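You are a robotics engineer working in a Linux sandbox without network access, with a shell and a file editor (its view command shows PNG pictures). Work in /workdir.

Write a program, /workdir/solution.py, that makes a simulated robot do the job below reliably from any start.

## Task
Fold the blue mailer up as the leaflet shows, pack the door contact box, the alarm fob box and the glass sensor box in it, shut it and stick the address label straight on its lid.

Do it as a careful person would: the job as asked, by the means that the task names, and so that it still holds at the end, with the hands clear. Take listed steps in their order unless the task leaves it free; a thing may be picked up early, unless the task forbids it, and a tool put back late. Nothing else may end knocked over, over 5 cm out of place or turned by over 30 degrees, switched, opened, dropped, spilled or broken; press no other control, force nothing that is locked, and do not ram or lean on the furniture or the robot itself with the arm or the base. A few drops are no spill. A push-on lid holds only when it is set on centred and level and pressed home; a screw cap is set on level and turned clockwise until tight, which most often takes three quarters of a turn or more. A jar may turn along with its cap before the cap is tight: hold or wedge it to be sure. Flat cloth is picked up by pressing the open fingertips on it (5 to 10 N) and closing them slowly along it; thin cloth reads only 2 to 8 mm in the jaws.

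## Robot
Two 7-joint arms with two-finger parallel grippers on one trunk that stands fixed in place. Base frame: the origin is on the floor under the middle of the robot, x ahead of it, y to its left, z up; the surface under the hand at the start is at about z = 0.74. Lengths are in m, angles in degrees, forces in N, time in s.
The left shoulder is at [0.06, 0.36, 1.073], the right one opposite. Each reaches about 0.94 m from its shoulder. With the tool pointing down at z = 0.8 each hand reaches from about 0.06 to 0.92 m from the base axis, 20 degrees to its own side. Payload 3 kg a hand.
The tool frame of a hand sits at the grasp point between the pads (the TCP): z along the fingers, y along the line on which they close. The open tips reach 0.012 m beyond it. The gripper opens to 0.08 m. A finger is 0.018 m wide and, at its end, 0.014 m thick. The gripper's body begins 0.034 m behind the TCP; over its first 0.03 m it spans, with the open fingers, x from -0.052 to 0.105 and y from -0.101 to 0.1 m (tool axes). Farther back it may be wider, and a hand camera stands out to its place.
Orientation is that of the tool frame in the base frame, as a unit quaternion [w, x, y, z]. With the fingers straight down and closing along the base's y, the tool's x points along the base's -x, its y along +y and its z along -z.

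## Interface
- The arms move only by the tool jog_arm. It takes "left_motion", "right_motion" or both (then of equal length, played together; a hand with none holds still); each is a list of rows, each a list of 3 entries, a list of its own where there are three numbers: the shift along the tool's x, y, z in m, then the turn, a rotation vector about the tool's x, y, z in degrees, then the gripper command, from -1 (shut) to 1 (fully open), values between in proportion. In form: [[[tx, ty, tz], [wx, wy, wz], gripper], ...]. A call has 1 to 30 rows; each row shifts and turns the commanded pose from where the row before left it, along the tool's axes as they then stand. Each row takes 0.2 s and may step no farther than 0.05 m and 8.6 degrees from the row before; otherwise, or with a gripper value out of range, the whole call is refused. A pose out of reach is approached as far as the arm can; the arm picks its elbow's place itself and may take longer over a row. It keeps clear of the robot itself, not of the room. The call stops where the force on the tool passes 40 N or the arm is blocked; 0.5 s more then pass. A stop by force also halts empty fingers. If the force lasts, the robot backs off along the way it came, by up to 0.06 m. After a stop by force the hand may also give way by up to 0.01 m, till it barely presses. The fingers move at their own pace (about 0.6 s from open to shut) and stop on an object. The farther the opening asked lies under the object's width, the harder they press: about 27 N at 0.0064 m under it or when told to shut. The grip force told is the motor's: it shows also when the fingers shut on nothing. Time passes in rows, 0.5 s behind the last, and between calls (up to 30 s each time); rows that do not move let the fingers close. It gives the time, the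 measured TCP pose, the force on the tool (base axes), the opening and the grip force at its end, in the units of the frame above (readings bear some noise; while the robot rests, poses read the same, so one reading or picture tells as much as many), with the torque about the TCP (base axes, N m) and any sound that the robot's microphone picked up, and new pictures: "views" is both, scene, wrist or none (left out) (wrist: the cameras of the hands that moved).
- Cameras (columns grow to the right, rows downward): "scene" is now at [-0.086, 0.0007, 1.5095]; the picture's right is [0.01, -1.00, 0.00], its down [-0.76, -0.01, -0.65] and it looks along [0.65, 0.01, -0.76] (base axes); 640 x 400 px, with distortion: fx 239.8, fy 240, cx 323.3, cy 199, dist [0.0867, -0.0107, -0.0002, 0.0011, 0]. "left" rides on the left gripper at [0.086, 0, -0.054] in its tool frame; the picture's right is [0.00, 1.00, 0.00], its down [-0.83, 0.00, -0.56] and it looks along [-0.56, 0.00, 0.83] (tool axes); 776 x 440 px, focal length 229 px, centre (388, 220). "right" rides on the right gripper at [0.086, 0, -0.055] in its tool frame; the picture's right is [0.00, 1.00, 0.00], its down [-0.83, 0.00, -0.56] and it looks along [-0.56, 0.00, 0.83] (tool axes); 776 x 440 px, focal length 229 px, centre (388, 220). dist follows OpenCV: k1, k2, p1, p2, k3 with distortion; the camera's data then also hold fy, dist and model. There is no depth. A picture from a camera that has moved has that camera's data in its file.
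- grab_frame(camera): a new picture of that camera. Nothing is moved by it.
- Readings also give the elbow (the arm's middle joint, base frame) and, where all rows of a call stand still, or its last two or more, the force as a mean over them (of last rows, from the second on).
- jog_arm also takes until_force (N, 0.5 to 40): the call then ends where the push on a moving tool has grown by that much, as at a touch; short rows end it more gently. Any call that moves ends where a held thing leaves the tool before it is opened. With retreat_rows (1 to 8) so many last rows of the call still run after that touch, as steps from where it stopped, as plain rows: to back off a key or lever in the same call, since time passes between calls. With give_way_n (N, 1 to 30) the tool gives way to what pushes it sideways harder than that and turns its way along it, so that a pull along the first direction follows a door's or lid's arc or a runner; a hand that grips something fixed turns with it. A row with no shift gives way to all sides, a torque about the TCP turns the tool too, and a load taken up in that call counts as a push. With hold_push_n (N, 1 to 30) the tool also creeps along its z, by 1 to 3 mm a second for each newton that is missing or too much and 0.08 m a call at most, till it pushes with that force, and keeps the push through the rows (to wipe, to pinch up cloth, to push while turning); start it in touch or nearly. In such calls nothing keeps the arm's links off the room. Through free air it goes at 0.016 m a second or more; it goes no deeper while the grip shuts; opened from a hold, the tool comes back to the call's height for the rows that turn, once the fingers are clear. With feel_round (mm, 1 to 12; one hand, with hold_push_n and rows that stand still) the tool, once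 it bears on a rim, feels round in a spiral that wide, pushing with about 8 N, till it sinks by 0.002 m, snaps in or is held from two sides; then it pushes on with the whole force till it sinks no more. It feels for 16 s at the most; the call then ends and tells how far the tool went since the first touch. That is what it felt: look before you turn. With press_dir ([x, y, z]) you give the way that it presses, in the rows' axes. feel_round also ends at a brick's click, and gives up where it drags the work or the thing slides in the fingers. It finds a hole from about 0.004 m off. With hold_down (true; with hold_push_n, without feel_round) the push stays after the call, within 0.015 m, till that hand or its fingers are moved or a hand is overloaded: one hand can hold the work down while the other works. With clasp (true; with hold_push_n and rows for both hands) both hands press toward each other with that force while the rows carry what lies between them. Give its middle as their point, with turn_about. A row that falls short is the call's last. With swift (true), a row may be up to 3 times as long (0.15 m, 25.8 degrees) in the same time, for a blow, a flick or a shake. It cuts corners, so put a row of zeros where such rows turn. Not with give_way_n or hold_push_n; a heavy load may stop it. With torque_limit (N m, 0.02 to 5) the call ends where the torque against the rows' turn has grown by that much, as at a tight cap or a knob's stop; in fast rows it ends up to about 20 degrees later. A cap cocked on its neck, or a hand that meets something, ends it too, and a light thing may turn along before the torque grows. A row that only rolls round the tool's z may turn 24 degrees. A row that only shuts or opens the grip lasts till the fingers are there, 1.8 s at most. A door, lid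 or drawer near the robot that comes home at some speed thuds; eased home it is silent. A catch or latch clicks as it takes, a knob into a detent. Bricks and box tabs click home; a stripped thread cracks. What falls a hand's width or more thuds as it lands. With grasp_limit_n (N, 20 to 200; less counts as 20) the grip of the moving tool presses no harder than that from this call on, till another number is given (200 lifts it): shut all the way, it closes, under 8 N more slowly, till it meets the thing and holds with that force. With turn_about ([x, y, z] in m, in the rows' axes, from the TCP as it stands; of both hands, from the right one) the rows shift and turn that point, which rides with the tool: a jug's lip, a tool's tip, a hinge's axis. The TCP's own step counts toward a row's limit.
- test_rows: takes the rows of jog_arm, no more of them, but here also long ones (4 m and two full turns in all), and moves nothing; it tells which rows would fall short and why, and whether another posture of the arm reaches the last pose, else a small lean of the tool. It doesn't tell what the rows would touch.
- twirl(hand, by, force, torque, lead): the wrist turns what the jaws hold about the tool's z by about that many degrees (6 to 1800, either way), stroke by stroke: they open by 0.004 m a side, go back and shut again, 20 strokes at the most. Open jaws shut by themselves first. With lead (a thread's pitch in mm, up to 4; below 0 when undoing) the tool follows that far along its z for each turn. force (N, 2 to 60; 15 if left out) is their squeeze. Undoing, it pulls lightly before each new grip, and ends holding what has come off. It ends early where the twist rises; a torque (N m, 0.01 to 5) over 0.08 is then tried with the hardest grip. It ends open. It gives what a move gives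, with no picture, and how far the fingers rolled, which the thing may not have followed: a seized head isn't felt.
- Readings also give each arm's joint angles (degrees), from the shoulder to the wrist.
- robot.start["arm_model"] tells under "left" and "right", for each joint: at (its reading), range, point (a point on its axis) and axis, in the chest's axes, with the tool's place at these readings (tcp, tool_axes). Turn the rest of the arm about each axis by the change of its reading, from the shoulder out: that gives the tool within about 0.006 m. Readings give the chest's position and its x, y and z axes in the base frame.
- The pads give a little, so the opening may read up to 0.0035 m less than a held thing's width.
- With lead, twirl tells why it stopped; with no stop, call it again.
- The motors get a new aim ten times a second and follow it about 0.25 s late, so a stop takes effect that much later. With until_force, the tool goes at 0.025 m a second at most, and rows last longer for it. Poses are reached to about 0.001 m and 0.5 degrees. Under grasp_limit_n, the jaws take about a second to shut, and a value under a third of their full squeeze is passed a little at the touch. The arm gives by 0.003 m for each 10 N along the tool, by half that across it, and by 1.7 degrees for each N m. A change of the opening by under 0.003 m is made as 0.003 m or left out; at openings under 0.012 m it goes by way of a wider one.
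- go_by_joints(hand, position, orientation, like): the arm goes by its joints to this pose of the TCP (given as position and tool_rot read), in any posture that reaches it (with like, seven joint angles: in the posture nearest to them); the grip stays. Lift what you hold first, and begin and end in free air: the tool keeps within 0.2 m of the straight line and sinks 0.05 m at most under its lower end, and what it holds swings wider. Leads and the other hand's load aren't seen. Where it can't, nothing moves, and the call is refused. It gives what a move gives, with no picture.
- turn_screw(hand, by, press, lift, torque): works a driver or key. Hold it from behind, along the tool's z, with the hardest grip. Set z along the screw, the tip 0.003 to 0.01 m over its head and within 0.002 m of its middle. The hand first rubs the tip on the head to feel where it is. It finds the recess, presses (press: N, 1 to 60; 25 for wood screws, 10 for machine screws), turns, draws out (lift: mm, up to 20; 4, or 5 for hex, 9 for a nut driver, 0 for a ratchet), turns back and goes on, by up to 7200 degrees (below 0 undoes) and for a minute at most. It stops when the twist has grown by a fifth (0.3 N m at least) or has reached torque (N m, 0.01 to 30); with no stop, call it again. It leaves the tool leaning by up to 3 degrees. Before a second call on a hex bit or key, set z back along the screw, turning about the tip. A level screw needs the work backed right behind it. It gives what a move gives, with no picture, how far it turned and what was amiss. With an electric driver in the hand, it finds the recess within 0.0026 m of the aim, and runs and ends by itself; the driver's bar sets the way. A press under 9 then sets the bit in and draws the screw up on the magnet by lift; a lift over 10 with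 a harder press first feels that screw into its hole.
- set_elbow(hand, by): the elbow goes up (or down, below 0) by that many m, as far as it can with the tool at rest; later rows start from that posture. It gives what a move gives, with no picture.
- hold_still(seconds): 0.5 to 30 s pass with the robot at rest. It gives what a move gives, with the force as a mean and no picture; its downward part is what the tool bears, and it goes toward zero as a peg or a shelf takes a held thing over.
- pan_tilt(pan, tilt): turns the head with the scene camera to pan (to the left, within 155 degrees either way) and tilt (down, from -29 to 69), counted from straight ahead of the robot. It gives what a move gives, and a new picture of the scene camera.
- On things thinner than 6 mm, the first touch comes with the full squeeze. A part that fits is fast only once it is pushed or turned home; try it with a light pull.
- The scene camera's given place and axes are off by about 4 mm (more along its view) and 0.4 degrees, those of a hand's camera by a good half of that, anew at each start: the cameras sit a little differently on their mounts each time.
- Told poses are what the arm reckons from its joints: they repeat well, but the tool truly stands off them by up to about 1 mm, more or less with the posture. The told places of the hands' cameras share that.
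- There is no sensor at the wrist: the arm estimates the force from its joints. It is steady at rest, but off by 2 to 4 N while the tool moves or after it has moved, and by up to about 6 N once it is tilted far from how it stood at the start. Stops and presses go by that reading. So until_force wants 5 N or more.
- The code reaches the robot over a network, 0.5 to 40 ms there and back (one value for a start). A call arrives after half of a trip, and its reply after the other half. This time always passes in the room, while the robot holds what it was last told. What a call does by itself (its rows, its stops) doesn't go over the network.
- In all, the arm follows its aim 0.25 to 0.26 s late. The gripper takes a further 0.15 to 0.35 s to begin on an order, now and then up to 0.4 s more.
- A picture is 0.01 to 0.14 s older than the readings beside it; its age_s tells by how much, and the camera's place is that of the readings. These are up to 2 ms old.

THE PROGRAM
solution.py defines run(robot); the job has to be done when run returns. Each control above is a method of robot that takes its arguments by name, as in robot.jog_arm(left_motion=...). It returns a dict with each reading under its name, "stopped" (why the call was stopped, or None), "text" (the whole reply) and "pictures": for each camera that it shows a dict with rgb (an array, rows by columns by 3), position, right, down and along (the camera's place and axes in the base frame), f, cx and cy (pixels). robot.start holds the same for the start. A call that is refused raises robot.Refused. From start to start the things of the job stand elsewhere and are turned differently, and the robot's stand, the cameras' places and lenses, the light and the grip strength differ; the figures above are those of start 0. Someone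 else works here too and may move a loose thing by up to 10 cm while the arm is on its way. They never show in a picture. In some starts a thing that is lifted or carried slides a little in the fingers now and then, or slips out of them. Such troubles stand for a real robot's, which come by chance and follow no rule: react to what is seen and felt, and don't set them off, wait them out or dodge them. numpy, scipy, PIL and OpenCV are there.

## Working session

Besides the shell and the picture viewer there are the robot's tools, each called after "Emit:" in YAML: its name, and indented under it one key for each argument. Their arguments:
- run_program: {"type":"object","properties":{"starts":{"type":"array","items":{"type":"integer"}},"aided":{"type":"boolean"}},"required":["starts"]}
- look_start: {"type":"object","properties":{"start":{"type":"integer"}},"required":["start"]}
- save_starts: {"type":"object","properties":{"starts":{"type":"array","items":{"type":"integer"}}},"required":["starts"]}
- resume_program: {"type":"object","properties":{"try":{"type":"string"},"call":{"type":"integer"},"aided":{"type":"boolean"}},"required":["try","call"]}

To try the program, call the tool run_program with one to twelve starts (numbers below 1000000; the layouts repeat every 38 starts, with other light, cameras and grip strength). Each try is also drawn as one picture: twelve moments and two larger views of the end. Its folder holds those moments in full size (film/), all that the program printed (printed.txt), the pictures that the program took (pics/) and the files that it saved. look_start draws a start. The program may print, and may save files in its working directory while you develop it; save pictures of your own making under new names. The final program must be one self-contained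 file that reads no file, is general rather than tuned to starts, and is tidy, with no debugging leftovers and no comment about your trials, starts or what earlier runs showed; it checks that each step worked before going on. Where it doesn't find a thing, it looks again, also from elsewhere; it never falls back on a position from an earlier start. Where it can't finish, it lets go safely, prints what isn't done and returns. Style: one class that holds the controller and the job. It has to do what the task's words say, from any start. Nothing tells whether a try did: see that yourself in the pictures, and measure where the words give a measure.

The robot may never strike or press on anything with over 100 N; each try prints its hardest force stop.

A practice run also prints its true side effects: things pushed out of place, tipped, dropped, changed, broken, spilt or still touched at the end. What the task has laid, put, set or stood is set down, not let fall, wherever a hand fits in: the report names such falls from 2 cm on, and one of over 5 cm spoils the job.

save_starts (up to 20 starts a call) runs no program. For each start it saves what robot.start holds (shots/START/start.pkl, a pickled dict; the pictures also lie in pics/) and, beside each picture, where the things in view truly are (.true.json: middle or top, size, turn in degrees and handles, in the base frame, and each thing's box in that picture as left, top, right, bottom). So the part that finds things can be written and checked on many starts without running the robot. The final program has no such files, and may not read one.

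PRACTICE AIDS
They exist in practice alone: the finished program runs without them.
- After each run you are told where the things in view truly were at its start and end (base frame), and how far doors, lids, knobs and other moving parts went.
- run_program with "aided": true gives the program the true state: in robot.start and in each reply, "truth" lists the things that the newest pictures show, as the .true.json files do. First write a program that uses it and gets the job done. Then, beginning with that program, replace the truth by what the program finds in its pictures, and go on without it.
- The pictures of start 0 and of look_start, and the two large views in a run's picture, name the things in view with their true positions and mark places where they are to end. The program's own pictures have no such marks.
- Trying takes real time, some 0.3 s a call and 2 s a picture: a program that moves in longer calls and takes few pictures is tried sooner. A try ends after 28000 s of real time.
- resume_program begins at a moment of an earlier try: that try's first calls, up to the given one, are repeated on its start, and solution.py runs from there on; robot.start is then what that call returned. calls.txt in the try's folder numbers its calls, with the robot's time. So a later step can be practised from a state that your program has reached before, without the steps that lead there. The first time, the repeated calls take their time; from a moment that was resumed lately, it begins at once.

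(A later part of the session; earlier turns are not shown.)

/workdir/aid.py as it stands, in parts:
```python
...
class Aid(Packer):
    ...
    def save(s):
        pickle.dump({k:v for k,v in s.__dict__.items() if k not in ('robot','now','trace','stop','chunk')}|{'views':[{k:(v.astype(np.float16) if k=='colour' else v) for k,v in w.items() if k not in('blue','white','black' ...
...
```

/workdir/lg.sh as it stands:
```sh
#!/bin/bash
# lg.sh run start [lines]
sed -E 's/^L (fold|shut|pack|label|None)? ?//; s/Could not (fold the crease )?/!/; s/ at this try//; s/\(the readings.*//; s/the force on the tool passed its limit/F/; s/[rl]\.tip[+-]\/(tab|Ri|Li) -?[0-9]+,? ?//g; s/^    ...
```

```bash
cd /workdir; ./lg.sh 071 55 400 | grep -v 'swing:\|raise_back:' | tail -52 | head -21
```

```text
make_room c309 0.94 e[-0.5 -0 -0.3] Lt80/93 Li100/86 at[469 49 -90]
squeeze:1049 c314 [L-20] M[-1.5 0 -0.5] r[121.5 143.9 120.4] f[3 -1 3] w64 l[-31.7 -24.6 70.7] f[-6 -3 23] w51
squeeze:1050 c315 [Rw100 L-18] M[-1.5 0 -0.5] r[81.6 77.1 143] f[7 0 4] w64 l[-31.3 -25.2 70.9] f[-5 -3 21] w51
squeeze:1050 c316 [Rw157] M[-2.5 0 -0.5] r[54.1 77.4 143.5] f[8 1 1] w17 l[-31.3 -25 70.9] f[-5 -3 23] w51
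c325 0.94 e[-1.4 -0.5 -0.3] L-18/-20 Rw94/89 Lt80/93 Li100/86
squeeze:1049 c330 [Rw89 L-20] M[-0.1 0.1 0.1] l[121.3 144.4 119.9] f[0 2 -4] w63 r[-32.1 -26.8 72.1] f[-6 -2 22] w52
squeeze:1050 c331 [L-16 Lw98] M[0.9 0.1 0.1] l[82.1 78.3 143.3] f[2 1 -6] w63 r[-32 -26.7 72.2] f[-6 -2 22] w52
squeeze:1050 c332 [L-20 Lw156] M[0.9 0.1 0.1] l[53.8 78.5 143.2] f[2 2 -4] w17 r[-31.9 -26.7 72.1] f[-6 -2 21] w52
c341 0.92 e[-0.1 -1 -0.3] L-17/-19 Lt80/93 Li100/86 Lw88/88
c356 0.97 e[0.1 -0.5 -0.1] L-28/-30 T54/55 Rt80/94 Ri100/86 Lt80/93 Li100/86
squeeze:1049 c357 [Rt94 Ri86 L-30 T55 Lw88] M[0.1 -0.5 -0.1] l[39 157.3 202.3] f[0 0 -3] w64 r[-80.9 -39.7 79.2] f[-6 -5 25] w6
squeeze:1050 c358 [T148] M[0.1 -0.5 -0.1] l[39.5 94.1 150] f[1 1 0] w23 r[-80.6 -39.7 79.4] f[-7 -5 25] w6
squeeze:1050 c359 [T161] M[0.1 -0.5 -0.1] l[39.6 94.1 143.5] f[2 1 -1] w15
tuck:1098 c360 [L26 T132] M[0.1 -0.5 -0.1] l[24.7 8 143.7] f[2 6 2] w31 r[-80.4 -39.6 79.4] f[-6 -5 25] w6
tuck:1100 c364 [L57 T145] M[-0.9 14.5 -1.1] l[24 -30.2 104.9] f[1 -1 8] w34 r[-150.6 2.8 299.6] f[-1 0 0] w78
tuck:1101 c365 [T96] M[0.1 25.5 -1.1] l[24.8 -53.1 96.5] f[0 0 0] w78 r[-150.6 3 299.6] f[-1 0 0] w78
tuck:1102 c366 [L80 T82] M[0.1 25.5 -1.1] l[23.7 -59.2 77.8] f[-1 -2 3] w78 r[-150.6 2.9 299.6] f[-1 0 -1] w78
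tuck:1103 c367 [L85 T64] M[0.1 25.5 -1.1] l[24.1 -59 72.6] f[2 -4 10] w77 r[-150.5 2.8 299.7] f[-1 0 -1] w78
tuck:1104 c368 [L48 T73] M[0.1 26.5 -1.1] l[24.9 -59.4 138.5] f[0 1 -2] w78 r[-150.6 3.1 299.5] f[-2 0 -1] w78
c372 0.90 e[-0.2 -1.8 0.2] L49/48 T72/73 Rt80/93 Ri100/86 Lt80/93 Li100/86
squeeze:1049 c377 [Rw101] M[0.3 -1.9 -0.5] l[40.2 -51.4 174] f[-2 0 -1] w63 r[-82.1 -38.4 79.5] f[-7 -7 25] w5
```

View /workdir/runs/071_start59/film.png

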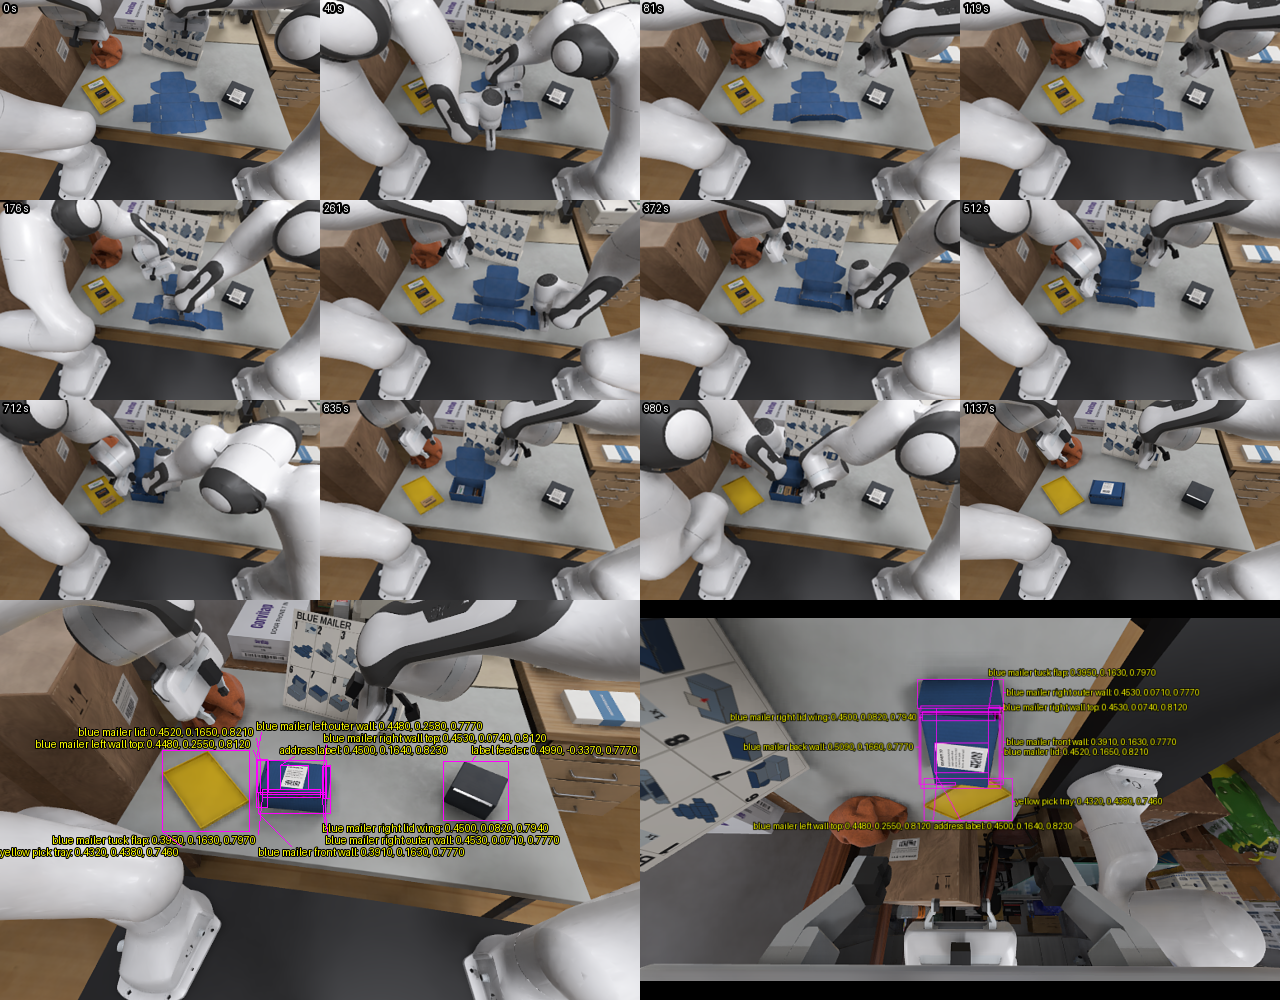

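```bash
cd /workdir; ls runs/071_start59/pics | tr '\n' ' '; echo; cat runs/071_start59/printed.txt | head; ls runs | grep -v _start | head; ls runs | cut -d_ -f1 | uniq | tr '\n' ' '; ls state | wc -l; du -sh state runs; df -h . | tail -1
```

```text
000_left.json 000_left.png 000_right.json 000_right.png 000_scene.json 000_scene.png 002_left.json 002_left.png 003_right.json 003_right.png 006_left.json 006_left.png 007_right.json 007_right.png 012_left.json 012_left.png 039_left.json 039_left.png 040_right.json 040_right.png 051_left.json 051_left.png 052_right.json 052_right.png 062_left.json 062_left.png 063_right.json 063_right.png 068_left.json 068_left.png 120_left.json 120_left.png 132_left.json 132_left.png 133_right.json 133_right.png 137_left.json 137_left.png 148_left.json 148_left.png 159_left.json 159_left.png 165_left.json 165_left.png 170_left.json 170_left.png 218_left.json 218_left.png 229_left.json 229_left.png 230_right.json 230_right.png 235_right.json 235_right.png 245_right.json 245_right.png 254_right.json 254_right.png 272_left.json 272_left.png 273_right.json 273_right.png 277_right.json 277_right.png 289_left.json 289_left.png 290_right.json 290_right.png 295_right.json 295_right.png 330_right.json 330_right.png 335_left.json 335_left.png 336_right.json 336_right.png 338_left.json 338_left.png 340_left.json 340_left.png 346_right.json 346_right.png 352_left.json 352_left.png 353_right.json 353_right.png 355_left.json 355_left.png 358_left.json 358_left.png 364_left.json 364_left.png 365_right.json 365_right.png 367_left.json 367_left.png 369_left.json 369_left.png 375_right.json 375_right.png 382_left.json 382_left.png 383_right.json 383_right.png 385_left.json 385_left.png 387_left.json 387_left.png 393_right.json 393_right.png 399_left.json 399_left.png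 400_right.json 400_right.png 404_right.json 404_right.png 416_left.json 416_left.png 417_right.json 417_right.png 421_left.json 421_left.png 433_left.json 433_left.png 434_right.json 434_right.png 438_left.json 438_left.png 449_left.json 449_left.png 464_left.json 464_left.png 465_right.json 465_right.png 468_right.json 468_right.png 471_right.json 471_right.png 477_right.json 477_right.png 478_left.json 478_left.png 493_left.json 493_left.png 494_right.json 494_right.png 496_right.json 496_right.png 498_right.json 498_right.png 500_right.json 500_right.png 502_right.json 502_right.png 504_left.json 504_left.png 505_right.json 505_right.png 507_right.json 507_right.png 509_right.json 509_right.png 511_right.json 511_right.png 513_right.json 513_right.png 515_left.json 515_left.png 516_right.json 516_right.png 518_right.json 518_right.png 520_right.json 520_right.png 522_right.json 522_right.png 524_right.json 524_right.png 526_left.json 526_left.png 527_right.json 527_right.png 
002 004 005 006 007 008 009 010 011 012 013 014 015 016 017 018 019 020 021 022 023 024 025 026 027 028 029 030 031 032 033 034 035 036 037 038 039 040 041 042 043 044 045 046 047 048 049 050 051 052 053 054 055 056 057 058 059 060 061 062 063 064 065 066 067 068 069 070 071 226
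1.1G	state
873M	runs
/dev/vda        252G  3.5G   78G   5% /
```

```bash
cd /workdir; grep -l "L9[01]" runs/0[3-6]*/printed.txt runs/0[3-6]*/log.txt 2>/dev/null | tr '\n' ' '; echo; for f in $(grep -l "L9[01]" runs/0[3-6]*/printed.txt runs/0[3-6]*/log.txt 2>/dev/null); do echo "== $f"; grep -E "L[5-9][0-9]|T[0-9]{2,3}" $f | tail -6 | cut -c1-170; done | tail -70
```

```text
runs/058_start37/printed.txt runs/060_start37/printed.txt runs/061_start37/printed.txt 
== runs/058_start37/printed.txt
76 c317 [F89 B91? L88 T92 Rw89 Lw89] M[0 1 1]+0/0 l[-0.2 -35.4 76.3] f[1 2 2] w29
74 c318 [F89 B91? L88 T91 Rw89 Lw89] M[0 1 1]+0/0 l[-0 -35.4 75.1] f[1 2 2] w29
72 c319 [F89 B91? L90 T90 Rw89 Lw89] M[0 1 1]+0/0 l[-0.2 -35.6 72.6] f[0 1 2] w29
70 c320 [F89 B91? L91 T88 Rw89 Lw89] M[0 1 1]+0/0 l[-0.2 -35.7 70.6] f[1 1 1] w29 r[-160.6 -24.4 169.5] f[0 0 -3] w6
68 c321 [F89 B91? L91 T88 Rw89 Lw89] M[0 1 1]+0/0 l[-0.2 -35.6 70.4] f[2 0 6] w29 r[-160.5 -24.5 169.5] f[0 0 -3] w6
end c325 [F89 B91? L91 T88 Rw89 Lw89] M[0 0 1]+0/0 l[0 -36.5 118.2] f[1 0 -1] w29 r[-160.5 -25.4 169.5] f[0 -1 -3] w6
== runs/060_start37/printed.txt
at c329 [L91] M[-252 -266 1]+37/0? r[-3.5 -117 248.2] f[0 0 -1] w80 l[-262.9 -96.3 226.1] f[-2 0 1] w75
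== runs/061_start37/printed.txt
at c335 [L91] M[-252 -266 1]+37/0 r[-0.8 -23.2 83.7] f[-1 -1 3] w0 l[-169 -29.7 160.7] f[-1 -1 -1] w80
```

```bash
cd /workdir; for r in 053 054 055 056 057 058; do for d in runs/${r}_*; do echo "== $d"; cut -c1-150 $d/printed.txt | tail -24; done; done | tail -120
```

```text
== runs/053_start37
low c229 [F90 B89 L-19 Lw-4?] M[0 0 1]+0/0 r[259.9 -20.2 160.2] f[-1 0 0] w0 l[-49.5 -1.6 19.3] f[-1 1 2] w35
   ~  l[46,30,-11,127,-12,33,48] r[90,-10,-73,149,-17,35,32]
open c230 [F90 B89 L-19 Lw-4?] M[-1 0 1]+0/0 r[259.9 -20.2 160.2] f[-1 0 0] w0 l[-49.5 -1.6 19.4] f[-1 1 2] w41
   ~ l.tip+/Li 3, l.fin+/Li 3, l.root+/Lt 4, l.root+/Li 2 l[46,30,-11,127,-12,33,48] r[90,-10,-73,149,-17,35,32]
door contact box [-52.   3.  12.] 0.0 0
down c233 [F90? B89? L-19 Lw-4?] M[-1 0 1]+0/0 r[259.8 -20.4 160.3] f[-1 0 0] w0 l[-417.8 26 13.9] f[0 1 1] w63
grip c234 [F90? B89? L-19 Lw-4?] M[-1 0 1]+0/0 r[259.7 -20.4 160.3] f[-1 0 0] w0 l[-418 26 13.8] f[0 0 1] w43
up c235 [F90? B89? L-19 Lw-4?] M[-1 0 1]+0/0 r[259.7 -20.3 160.3] f[-1 0 0] w0 l[-418 25.9 150.9] f[0 0 -2] w43
0.0427 17.2 l[18,3,-30,144,2,34,13] r[89,-10,-73,149,-17,35,32]
low c237 [F90 B89 L-19 Lw-4?] M[-1 0 1]+0/0 r[259.7 -20.4 160.3] f[-1 -1 -1] w0 l[44.6 -1.4 19] f[1 1 0] w43
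   ~ l.body/Rt 3, l.body/Ri 3, l.rear/B 4, l.rear/L 4 l[32,33,9,127,32,13,9] r[89,-10,-73,149,-17,35,32]
open c238 [F90 B89 L-19 Lw-4?] M[0 0 1]+0/0 r[259.7 -20.3 160.3] f[-1 -1 -1] w0 l[44.6 -1.4 19.2] f[1 1 1] w49
   ~ l.body/Rt 4, l.body/Ri 4, l.rear/B 4, l.rear/L 4, l.tip-/Ri 3, l.fin-/Ri 3, l.root-/Ri 3 l[32,32,9,127,32,13,9] r[89,-10,-73,149,-17,35,32]
alarm fob box [48.  5. 11.] 0.0 0
down c241 [F90? B89? L-19 Lw-4?] M[0 0 1]+0/0 r[259.8 -20.4 160.3] f[-1 0 -1] w0 l[-487.7 -9.1 14.4] f[-1 0 1] w61
grip c242 [F90? B89? L-19 Lw-4?] M[0 0 1]+0/0 r[259.7 -20.3 160.3] f[-1 0 -2] w0 l[-487.7 -9 14.2] f[-1 1 1] w41
up c243 [F90? B89? L-19 Lw-4?] M[0 0 1]+0/0 r[259.7 -20.3 160.3] f[-1 0 -1] w0 l[-487.5 -8.7 151.7] f[1 -1 -2] w41
0.0408 17.2 l[18,1,-39,146,1,33,8] r[89,-10,-72,149,-17,35,32]
low c245 [F90 B89 L-19? Lw-4?] M[0 0 1]+0/0 r[259.7 -20.4 160.3] f[-1 0 -1] w0 l[-4.5 -1.5 29.4] f[-1 -1 0] w41
   ~ l.body/Ro 2, l.body/Rt 0, l.body/Ri 0, l.body/Lo 3, l.body/Lt 3, l.body/Li 3 l[45,29,-7,129,8,23,30] r[89,-10,-72,149,-17,35,32]
open c246 [F90 B89 L-19? Lw-4?] M[0 0 1]+0/0 r[259.7 -20.3 160.3] f[-1 0 -1] w0 l[-4.4 -1.5 29.5] f[-1 -1 0] w47
   ~ l.body/Ro 2, l.body/Rt 1, l.body/Ri 1, l.body/Lo 3, l.body/Lt 3, l.body/Li 3 l[45,28,-7,129,8,23,30] r[89,-10,-72,149,-17,35,32]
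glass sensor box [-4.  4. 12.] 0.0 0
== saved packed at call 248
== runs/054_start37
pin c252 [F91 B89 L-19? Lw-4?] M[0 0 1]+0/0 r[259.9 -20.7 160.2] f[-1 0 0] w0 l[1.2 -57.6 72.3] f[-5 -2 24] w80
   ~ l.tip+/F -1, l.tip-/F -1 l[58,18,-18,144,-30,9,70] r[89,-10,-72,149,-17,35,32]
behind c253 [F91 B89 L-19? Lw-4?] M[0 0 1]+0/0 r[121.9 146.1 116.8] f[0 -1 -2] w63 l[1.2 -57.5 72.3] f[-5 -2 25] w80
20 c254 [F91 B90 L-19? Rw6 Lw-4?] M[0 0 2]+0/0 r[128.3 115 128.4] f[0 1 -3] w63 l[1.3 -57.5 72.3] f[-5 -2 24] w80
50 c255 [F91 B90? Rw12 Lw-4?] M[0 0 2]+0/0 r[118.8 93.8 136.7] f[1 2 -4] w63 l[1.3 -57.8 72.3] f[-5 -3 24] w80
90 c256 [F91 B90? L16 Rw3 Lw-4?] M[0 0 2]+0/0 r[87.1 79 143.1] f[3 1 -2] w63 l[1.4 -57.5 72.3] f[-5 -2 24] w80
130 c257 [F91 B90? L16 Rw7 Lw-4?] M[0 0 1]+0/0 r[64.9 75.4 145.5] f[5 0 4] w33
156 c258 [F91 B90? L19 Rw6 Lw-4?] M[0 0 1]+0/0 r[55.1 78.8 144] f[5 -3 5] w17
over c259 [F91 B90? L19 Rw6 Lw-4?] M[0 0 1]+0/0 r[55.1 78.8 144.1] f[5 -3 5] w17
wing c261 [F91 B90? L3 Lw-4?] M[0 0 1]+0/0 r[149.7 81.5 161.6] f[-2 1 -5] w62
end c262 [F91 B90? L3 Lw-4?] M[0 0 1]+0/0 r[149.7 81.5 161.6] f[-2 1 -5] w62
   ~ l.tip+/F -1, l.tip-/F -1 l[58,18,-18,144,-30,9,70] r[116,-81,-106,127,-5,33,-76]
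== saved wing1 at call 262
== runs/055_start37
behind c253 [F91 B89 L-20 Lw-4?] M[0 0 1]+0/0 r[121.1 145.4 116.6] f[2 0 -2] w63 l[-33.4 -24.9 70.4] f[-6 -6 22] w53
20 c254 [F91 B89 L-19 Rw17 Lw-4?] M[0 0 2]+0/0 r[128 115.5 128.1] f[-2 3 -5] w63 l[-33.2 -25 70.4] f[-6 -7 22] w53
50 c255 [F91 B89 L-19 Rw48 Lw-4?] M[1 0 2]+0/0 r[118.1 94.3 136.8] f[0 3 -3] w63 l[-33.1 -24.9 70.5] f[-6 -7 22] w53
90 c256 [F91 B89 L-19 Rw90 Lw-4?] M[1 0 1]+0/0 r[87.4 79.1 142.6] f[3 1 -3] w63 l[-33.1 -24.8 70.5] f[-6 -6 22] w53
130 c257 [F91 B89 L-22 Rw130 Lw-4?] M[1 0 1]+0/0 r[63.1 75.2 144.1] f[2 -1 -4] w30 l[-33.1 -24.8 70.4] f[-6 -5 22] w53
156 c258 [F91 B90 L-21 Rw158 Lw-4?] M[1 0 1]+0/0 r[54.1 79.6 142.4] f[1 -1 -4] w16
over c259 [F91 B90 L-21 Rw158 Lw-4?] M[1 0 1]+0/0 r[54 79.7 142.5] f[0 -1 -4] w16 l[-33 -24.7 70.4] f[-6 -5 22] w53
wing c261 [F91 B90 L-22 Rw89 Lw-4?] M[1 0 1]+0/0 r[149.5 81.9 161.5] f[-2 0 -3] w62 l[-33 -24.6 70.4] f[-5 -5 22] w53
end c262 [F91 B90 L-22 Rw89 Lw-4?] M[0 0 1]+0/0 r[148.5 81.9 161.5] f[-2 0 -3] w62 l[-34 -24.6 70.4] f[-5 -5 22] w53
   ~ l.body/L -1, l.tip-/F -2 l[39,19,-3,137,5,25,-59] r[116,-81,-106,127,-5,33,-76]
== saved wing1 at call 262
pin c268 [F91 B90 L-22 Rw89 Lw-4?] M[0 0 2]+0/0 l[229.7 0.9 160.4] f[1 0 1] w63 r[-34.1 -26.4 70.8] f[-4 -1 22] w54
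   ~ r.body/L 0, r.tip+/F -2 l[31,-2,-20,148,-1,34,12] r[159,-50,-117,122,-62,51,-9]
behind c269 [F91 B90 L-22 Rw89 Lw-4] M[1 0 2]+0/0 l[119 151.7 111.5] f[0 2 -4] w63 r[-33.9 -26.5 70.8] f[-4 -2 22] w54
20 c270 [F91 B90 L-19 Rw89 Lw11] M[1 0 2]+0/0 l[127.4 118.6 125.7] f[1 3 -4] w63 r[-33.7 -26.5 70.8] f[-3 -1 22] w54
50 c271 [F90 B90 L-18 Rw89 Lw42] M[1 0 2]+0/0 l[117.5 98.5 134.7] f[0 0 -6] w62 r[-33 -26.9 71.1] f[-2 -2 22] w54
90 c272 [F90 B90 L-19 Rw89 Lw90] M[1 0 2]+0/0 l[86 83.7 141.3] f[1 2 -6] w62 r[-32.8 -27 71] f[-1 -2 22] w54
130 c273 [F90 B90 L-24 Rw89 Lw131] M[1 0 1]+0/0 l[62.7 79.4 143.5] f[1 0 -4] w33 r[-32.9 -26.8 70.9] f[-1 -1 22] w54
156 c274 [F90 B90 L-24 Rw89 Lw158] M[1 0 1]+0/0 l[53.4 83.8 141] f[1 -1 -4] w16
over c275 [F90 B90 L-24 Rw89 Lw158] M[1 0 1]+0/0 l[53.3 83.9 141.1] f[0 -1 -4] w15 r[-32.8 -26.8 70.9] f[-1 -2 22] w54
wing c277 [F90 B90 L-23 Rw89 Lw89] M[1 0 2]+0/0 l[149.3 86.4 160.9] f[-1 0 -5] w62
end c278 [F90 B90 L-23 Rw89 Lw89] M[0 0 2]+0/0 l[148.3 86.4 160.9] f[-1 0 -5] w62 r[-33.8 -26.8 70.9] f[-1 -2 22] w54
   ~ r.body/L 1, r.tip+/F -2 l[7,28,-11,119,76,86,-124] r[159,-51,-117,122,-62,51,-9]
== saved wing2 at call 278
== runs/056_start37
pin c283 [F91 B90 L-22 Rw80 Lw89?] M[-1 -1 1]+0/0 l[229.3 85.8 259.7] f[-1 1 -3] w62 r[-47.6 -58.3 73] f[-7 -3 24] w45
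   ~ r.tip+/F -0, r.tip-/F -0, r.tip-/Rt 3, r.tip-/Ri 3 l[14,4,-18,128,53,65,-35] r[157,-44,-115,134,-85,46,104]
above c284 [F91 B90 L-22 Rw80 Lw89?] M[-1 -1 1]+0/0 l[119.9 130 328.4] f[2 0 -1] w62 r[-47.5 -58.2 73] f[-7 -3 26] w45
   ~ r.tip+/F -0, r.tip-/F -0, r.tip-/Rt 3, r.tip-/Ri 3 l[26,8,-6,107,1,65,-71] r[157,-44,-115,134,-85,46,104]
pinch c286 [F91 B90 L-26 Rw80 Lw89] M[-1 -1 1]+0/0 l[39.7 122.4 204] f[1 1 2] w3 r[-47.4 -58.1 73] f[-7 -2 26] w45
30 c287 [F91 B88 L-36 T27 Rw80 Lw89] M[-1 -1 1]+0/0 l[39.6 139.7 192.4] f[1 0 5] w3
70 c288 [F91 B87 L-57 T69 Rw80 Lw89] M[-1 -1 1]+0/0 l[39.5 155.4 161.1] f[0 0 4] w3 r[-47.3 -58.1 73] f[-7 -3 27] w45
110 c289 [F91 B88 L-68 T110 Rw80 Lw89] M[0 -1 1]+0/0 l[39.9 148.1 135.3] f[0 1 4] w3 r[-47.1 -57.9 73] f[-6 -2 25] w45
bent c293 [F91 B91 L-30? T56 Rw80 Lw89] M[0 -1 1]+0/0 l[40.1 56.2 256.8] f[0 0 0] w50 r[-46.8 -57.9 72.9] f[-4 -2 25] w45
end c294 [F91 B91 L-30? T56 Rw80 Lw89] M[0 0 1]+0/0 l[40.1 57.2 256.8] f[0 0 0] w50 r[-46.8 -56.9 72.9] f[-4 -2 25] w45
   ~ r.tip+/F -0, r.tip-/F -0, r.tip-/Rt 2, r.tip-/Ri 2, HANDS 13 body/wrist l[79,-2,-49,138,-47,23,-20] r[157,-44,-115,134,-85,46,104]
== saved flap1 at call 294
behind c295 [F91 B91 L-30 T56 Rw80 Lw89] M[0 0 1]+0/0 l[40.1 158.3 197.9] f[-1 0 1] w63 r[-46.8 -56.8 72.9] f[-3 -2 24] w45
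   ~ r.tip+/F -0, r.tip-/F -0, r.tip-/Rt 2, r.tip-/Ri 2 l[24,50,-4,60,14,102,-71] r[157,-44,-115,134,-85,46,104]
60 c296 [F91 B91 L-30 T56 Rw80 Lw89] M[0 0 1]+0/0 l[39.9 135 193.8] f[0 1 1] w63
90 c297 [F91 B91 L-29 T86 Rw80 Lw89] M[0 0 1]+0/0 l[39.9 112.5 175.6] f[2 2 2] w63 r[-46.7 -56.8 72.9] f[-3 -2 25] w45
120 c298 [F91 B91 L-31 T120 Rw80 Lw89] M[0 0 1]+0/0 l[40 102 160.3] f[2 3 3] w45
140 c299 [F91 B91 L-34 T140 Rw80 Lw89] M[0 0 1]+0/0 l[40.4 96.9 150.8] f[1 1 3] w28
160 c300 [F91 B91 L-35 T160 Rw80 Lw89] M[0 0 1]+0/0 l[40.2 97.7 141.3] f[0 2 4] w17 r[-46.7 -56.9 72.9] f[-3 -2 25] w45
== saved flap2 at call 300
== runs/057_start37
pin c283 [F90 B90 L-22 Rw89 Lw89?] M[-1 -1 1]+0/0 l[229.8 85.7 260.2] f[-2 0 -3] w62 r[-82.2 -39.3 80.4] f[-5 -1 25] w6
   ~ r.tip+/F 3, r.tip+/Ro 3, r.tip+/Rt -0, r.tip+/Ri 0, r.tip+/Rf 3, r.tip-/Ro 3, r.tip-/Rt 0, r.tip-/Ri 0 l[14,4,-18,128,52,65,-34] r[131,-66,-118,1
bent c293 [F90 B90 L-30 T55 Rw89 Lw89] M[0 -1 1]+0/0 l[39.3 56.5 257.9] f[0 1 0] w50 r[-81.6 -39.2 79.4] f[-3 0 25] w6
160 c296 [F90 B90 L-33 T161 Rw89 Lw89] M[0 0 1]+0/0 l[40.4 96.9 140.6] f[0 2 4] w16 r[-81.5 -38.2 79.4] f[-3 0 27] w6
== saved flap2 at call 296
52 c297 [F90 B91 L23 T134 Rw88 Lw89] M[1 -2 2]+1/0 l[26.4 8.8 141.3] f[4 7 5] w33 r[-80.8 -38.5 79.4] f[-2 1 25] w6
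   ~ l.tip+/L 0, l.tip-/T -0, r.tip+/F 3, r.tip+/Ro 3, r.tip+/Rt 0, r.tip+/Ri 1, r.tip+/Rf 2, r.tip-/Ro 3, r.tip-/Rt 0, r.tip-/Ri 1, r.tip-/Rf 4, r.ti
   >> 298 stopped in row 3 (left hand): the held thing left the tool; the commanded pose is now the measured one
left c300 [F90 B91 L19 T140 Rw84 Lw89] M[-2 -9 1]+3/0 l[24.8 7.3 140.7] f[0 0 1] w32 r[-162.3 -39.2 169.6] f[1 -1 -4] w6
33 c301 [F90 B91 L50 T140 Rw88 Lw89] M[-1 -12 1]+2/0 l[24.9 -23.1 111.4] f[2 -1 6] w33 r[-162.3 -39.1 169.5] f[1 0 -4] w6
22 c302 [F90 B91 L60 T147 Rw89 Lw89] M[-1 -12 1]+2/0 l[24.5 -29 101.6] f[2 -2 12] w34 r[-162.3 -39.2 169.6] f[1 -1 -4] w6
open c303 [F90 B91 L60 T107 Rw89 Lw89] M[-1 -18 1]+2/0 l[24.9 -43 95.3] f[0 1 3] w62 r[-162.3 -39 169.5] f[1 0 -4] w6
4 c304 [F90 B91 L82 T97 Rw89 Lw89] M[-1 -19 1]+2/0 l[24.5 -49 76.3] f[2 0 12] w62 r[-162.4 -39.1 169.5] f[0 0 -4] w6
home c305 [F90 B91 L83 T96 Rw89 Lw89] M[-1 -20 1]+2/0 l[25 -48.9 76] f[1 0 5] w62 r[-162.2 -39 169.5] f[1 -1 -4] w6
off c307 [F90 B91 L76 T101 Rw89 Lw89] M[-1 -20 1]+2/0 l[25.4 -49.8 83.4] f[0 0 -2] w62 r[-162.3 -39 169.5] f[1 -1 -4] w6
shut c308 [F90 B91? L62 T106 Rw89 Lw89] M[-1 -20 1]+2/0 l[24.9 -49.7 163.4] f[1 -1 -1] w62 r[-162.4 -39 169.5] f[0 0 -4] w6
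end c310 [F90 B91? L62 T106 Rw89 Lw89] M[0 0 1]+0/0 l[26.9 -28.6 163.5] f[1 -1 -1] w62 r[-160.5 -24.6 169.5] f[0 0 -3] w6
== saved shut at call 310
== runs/058_start37
85 c313 [F90 B91? L83 T96 Rw89 Lw89] M[0 1 1]+0/0 l[-0 -35.7 85.4] f[2 0 1] w29 r[-160.5 -24.4 169.5] f[0 -1 -3] w6
82 c314 [F90 B91? L84 T95 Rw89 Lw89] M[0 1 1]+0/0 l[-0.3 -34.9 82.7] f[1 2 2] w29
80 c315 [F90 B91? L85 T94 Rw89 Lw89] M[0 1 1]+0/0 l[-0.1 -35.2 80.7] f[1 1 1] w29
78 c316 [F89 B91? L86 T93 Rw89 Lw89] M[0 1 1]+0/0 l[-0.1 -35.3 78.8] f[1 1 2] w29
76 c317 [F89 B91? L88 T92 Rw89 Lw89] M[0 1 1]+0/0 l[-0.2 -35.4 76.3] f[1 2 2] w29
74 c318 [F89 B91? L88 T91 Rw89 Lw89] M[0 1 1]+0/0 l[-0 -35.4 75.1] f[1 2 2] w29
72 c319 [F89 B91? L90 T90 Rw89 Lw89] M[0 1 1]+0/0 l[-0.2 -35.6 72.6] f[0 1 2] w29
70 c320 [F89 B91? L91 T88 Rw89 Lw89] M[0 1 1]+0/0 l[-0.2 -35.7 70.6] f[1 1 1] w29 r[-160.6 -24.4 169.5] f[0 0 -3] w6
68 c321 [F89 B91? L91 T88 Rw89 Lw89] M[0 1 1]+0/0 l[-0.2 -35.6 70.4] f[2 0 6] w29 r[-160.5 -24.5 169.5] f[0 0 -3] w6
end c325 [F89 B91? L91 T88 Rw89 Lw89] M[0 0 1]+0/0 l[0 -36.5 118.2] f[1 0 -1] w29 r[-160.5 -25.4 169.5] f[0 -1 -3] w6
== saved shut2 at call 325
```

```bash
cd /workdir; python3 - <<'E'
from PIL import Image
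im=Image.open('runs/071_start59/pics/000_right.png'); print(im.size)
import glob
for f in sorted(glob.glob('runs/071_start59/pics/00[0-7]_*.png')): print(f)
E
ls runs/004*/ runs/005*/ runs/002*/ | head -40
```

```text
(776, 440)
runs/071_start59/pics/000_left.png
runs/071_start59/pics/000_right.png
runs/071_start59/pics/000_scene.png
runs/071_start59/pics/002_left.png
runs/071_start59/pics/003_right.png
runs/071_start59/pics/006_left.png
runs/071_start59/pics/007_right.png
runs/002_start1/:
pics

runs/004_start0/:
calls.txt
film
film.png
pics
printed.txt
solution.py

runs/005_start12/:
calls.txt
film
film.png
pics
printed.txt
solution.py
```

```bash
cd /workdir; python3 - <<'E'
from PIL import Image
ims=[Image.open(f'runs/071_start{s}/pics/{n}.png') for s,n in ((49,'000_right'),(49,'002_left'),(49,'003_right'),(59,'003_right'))]
W=Image.new('RGB',(776*2,880))
for i,im in enumerate(ims): W.paste(im,((i%2)*776,(i//2)*440))
W.save('m0.png')
E
```

```text
(no output)
```

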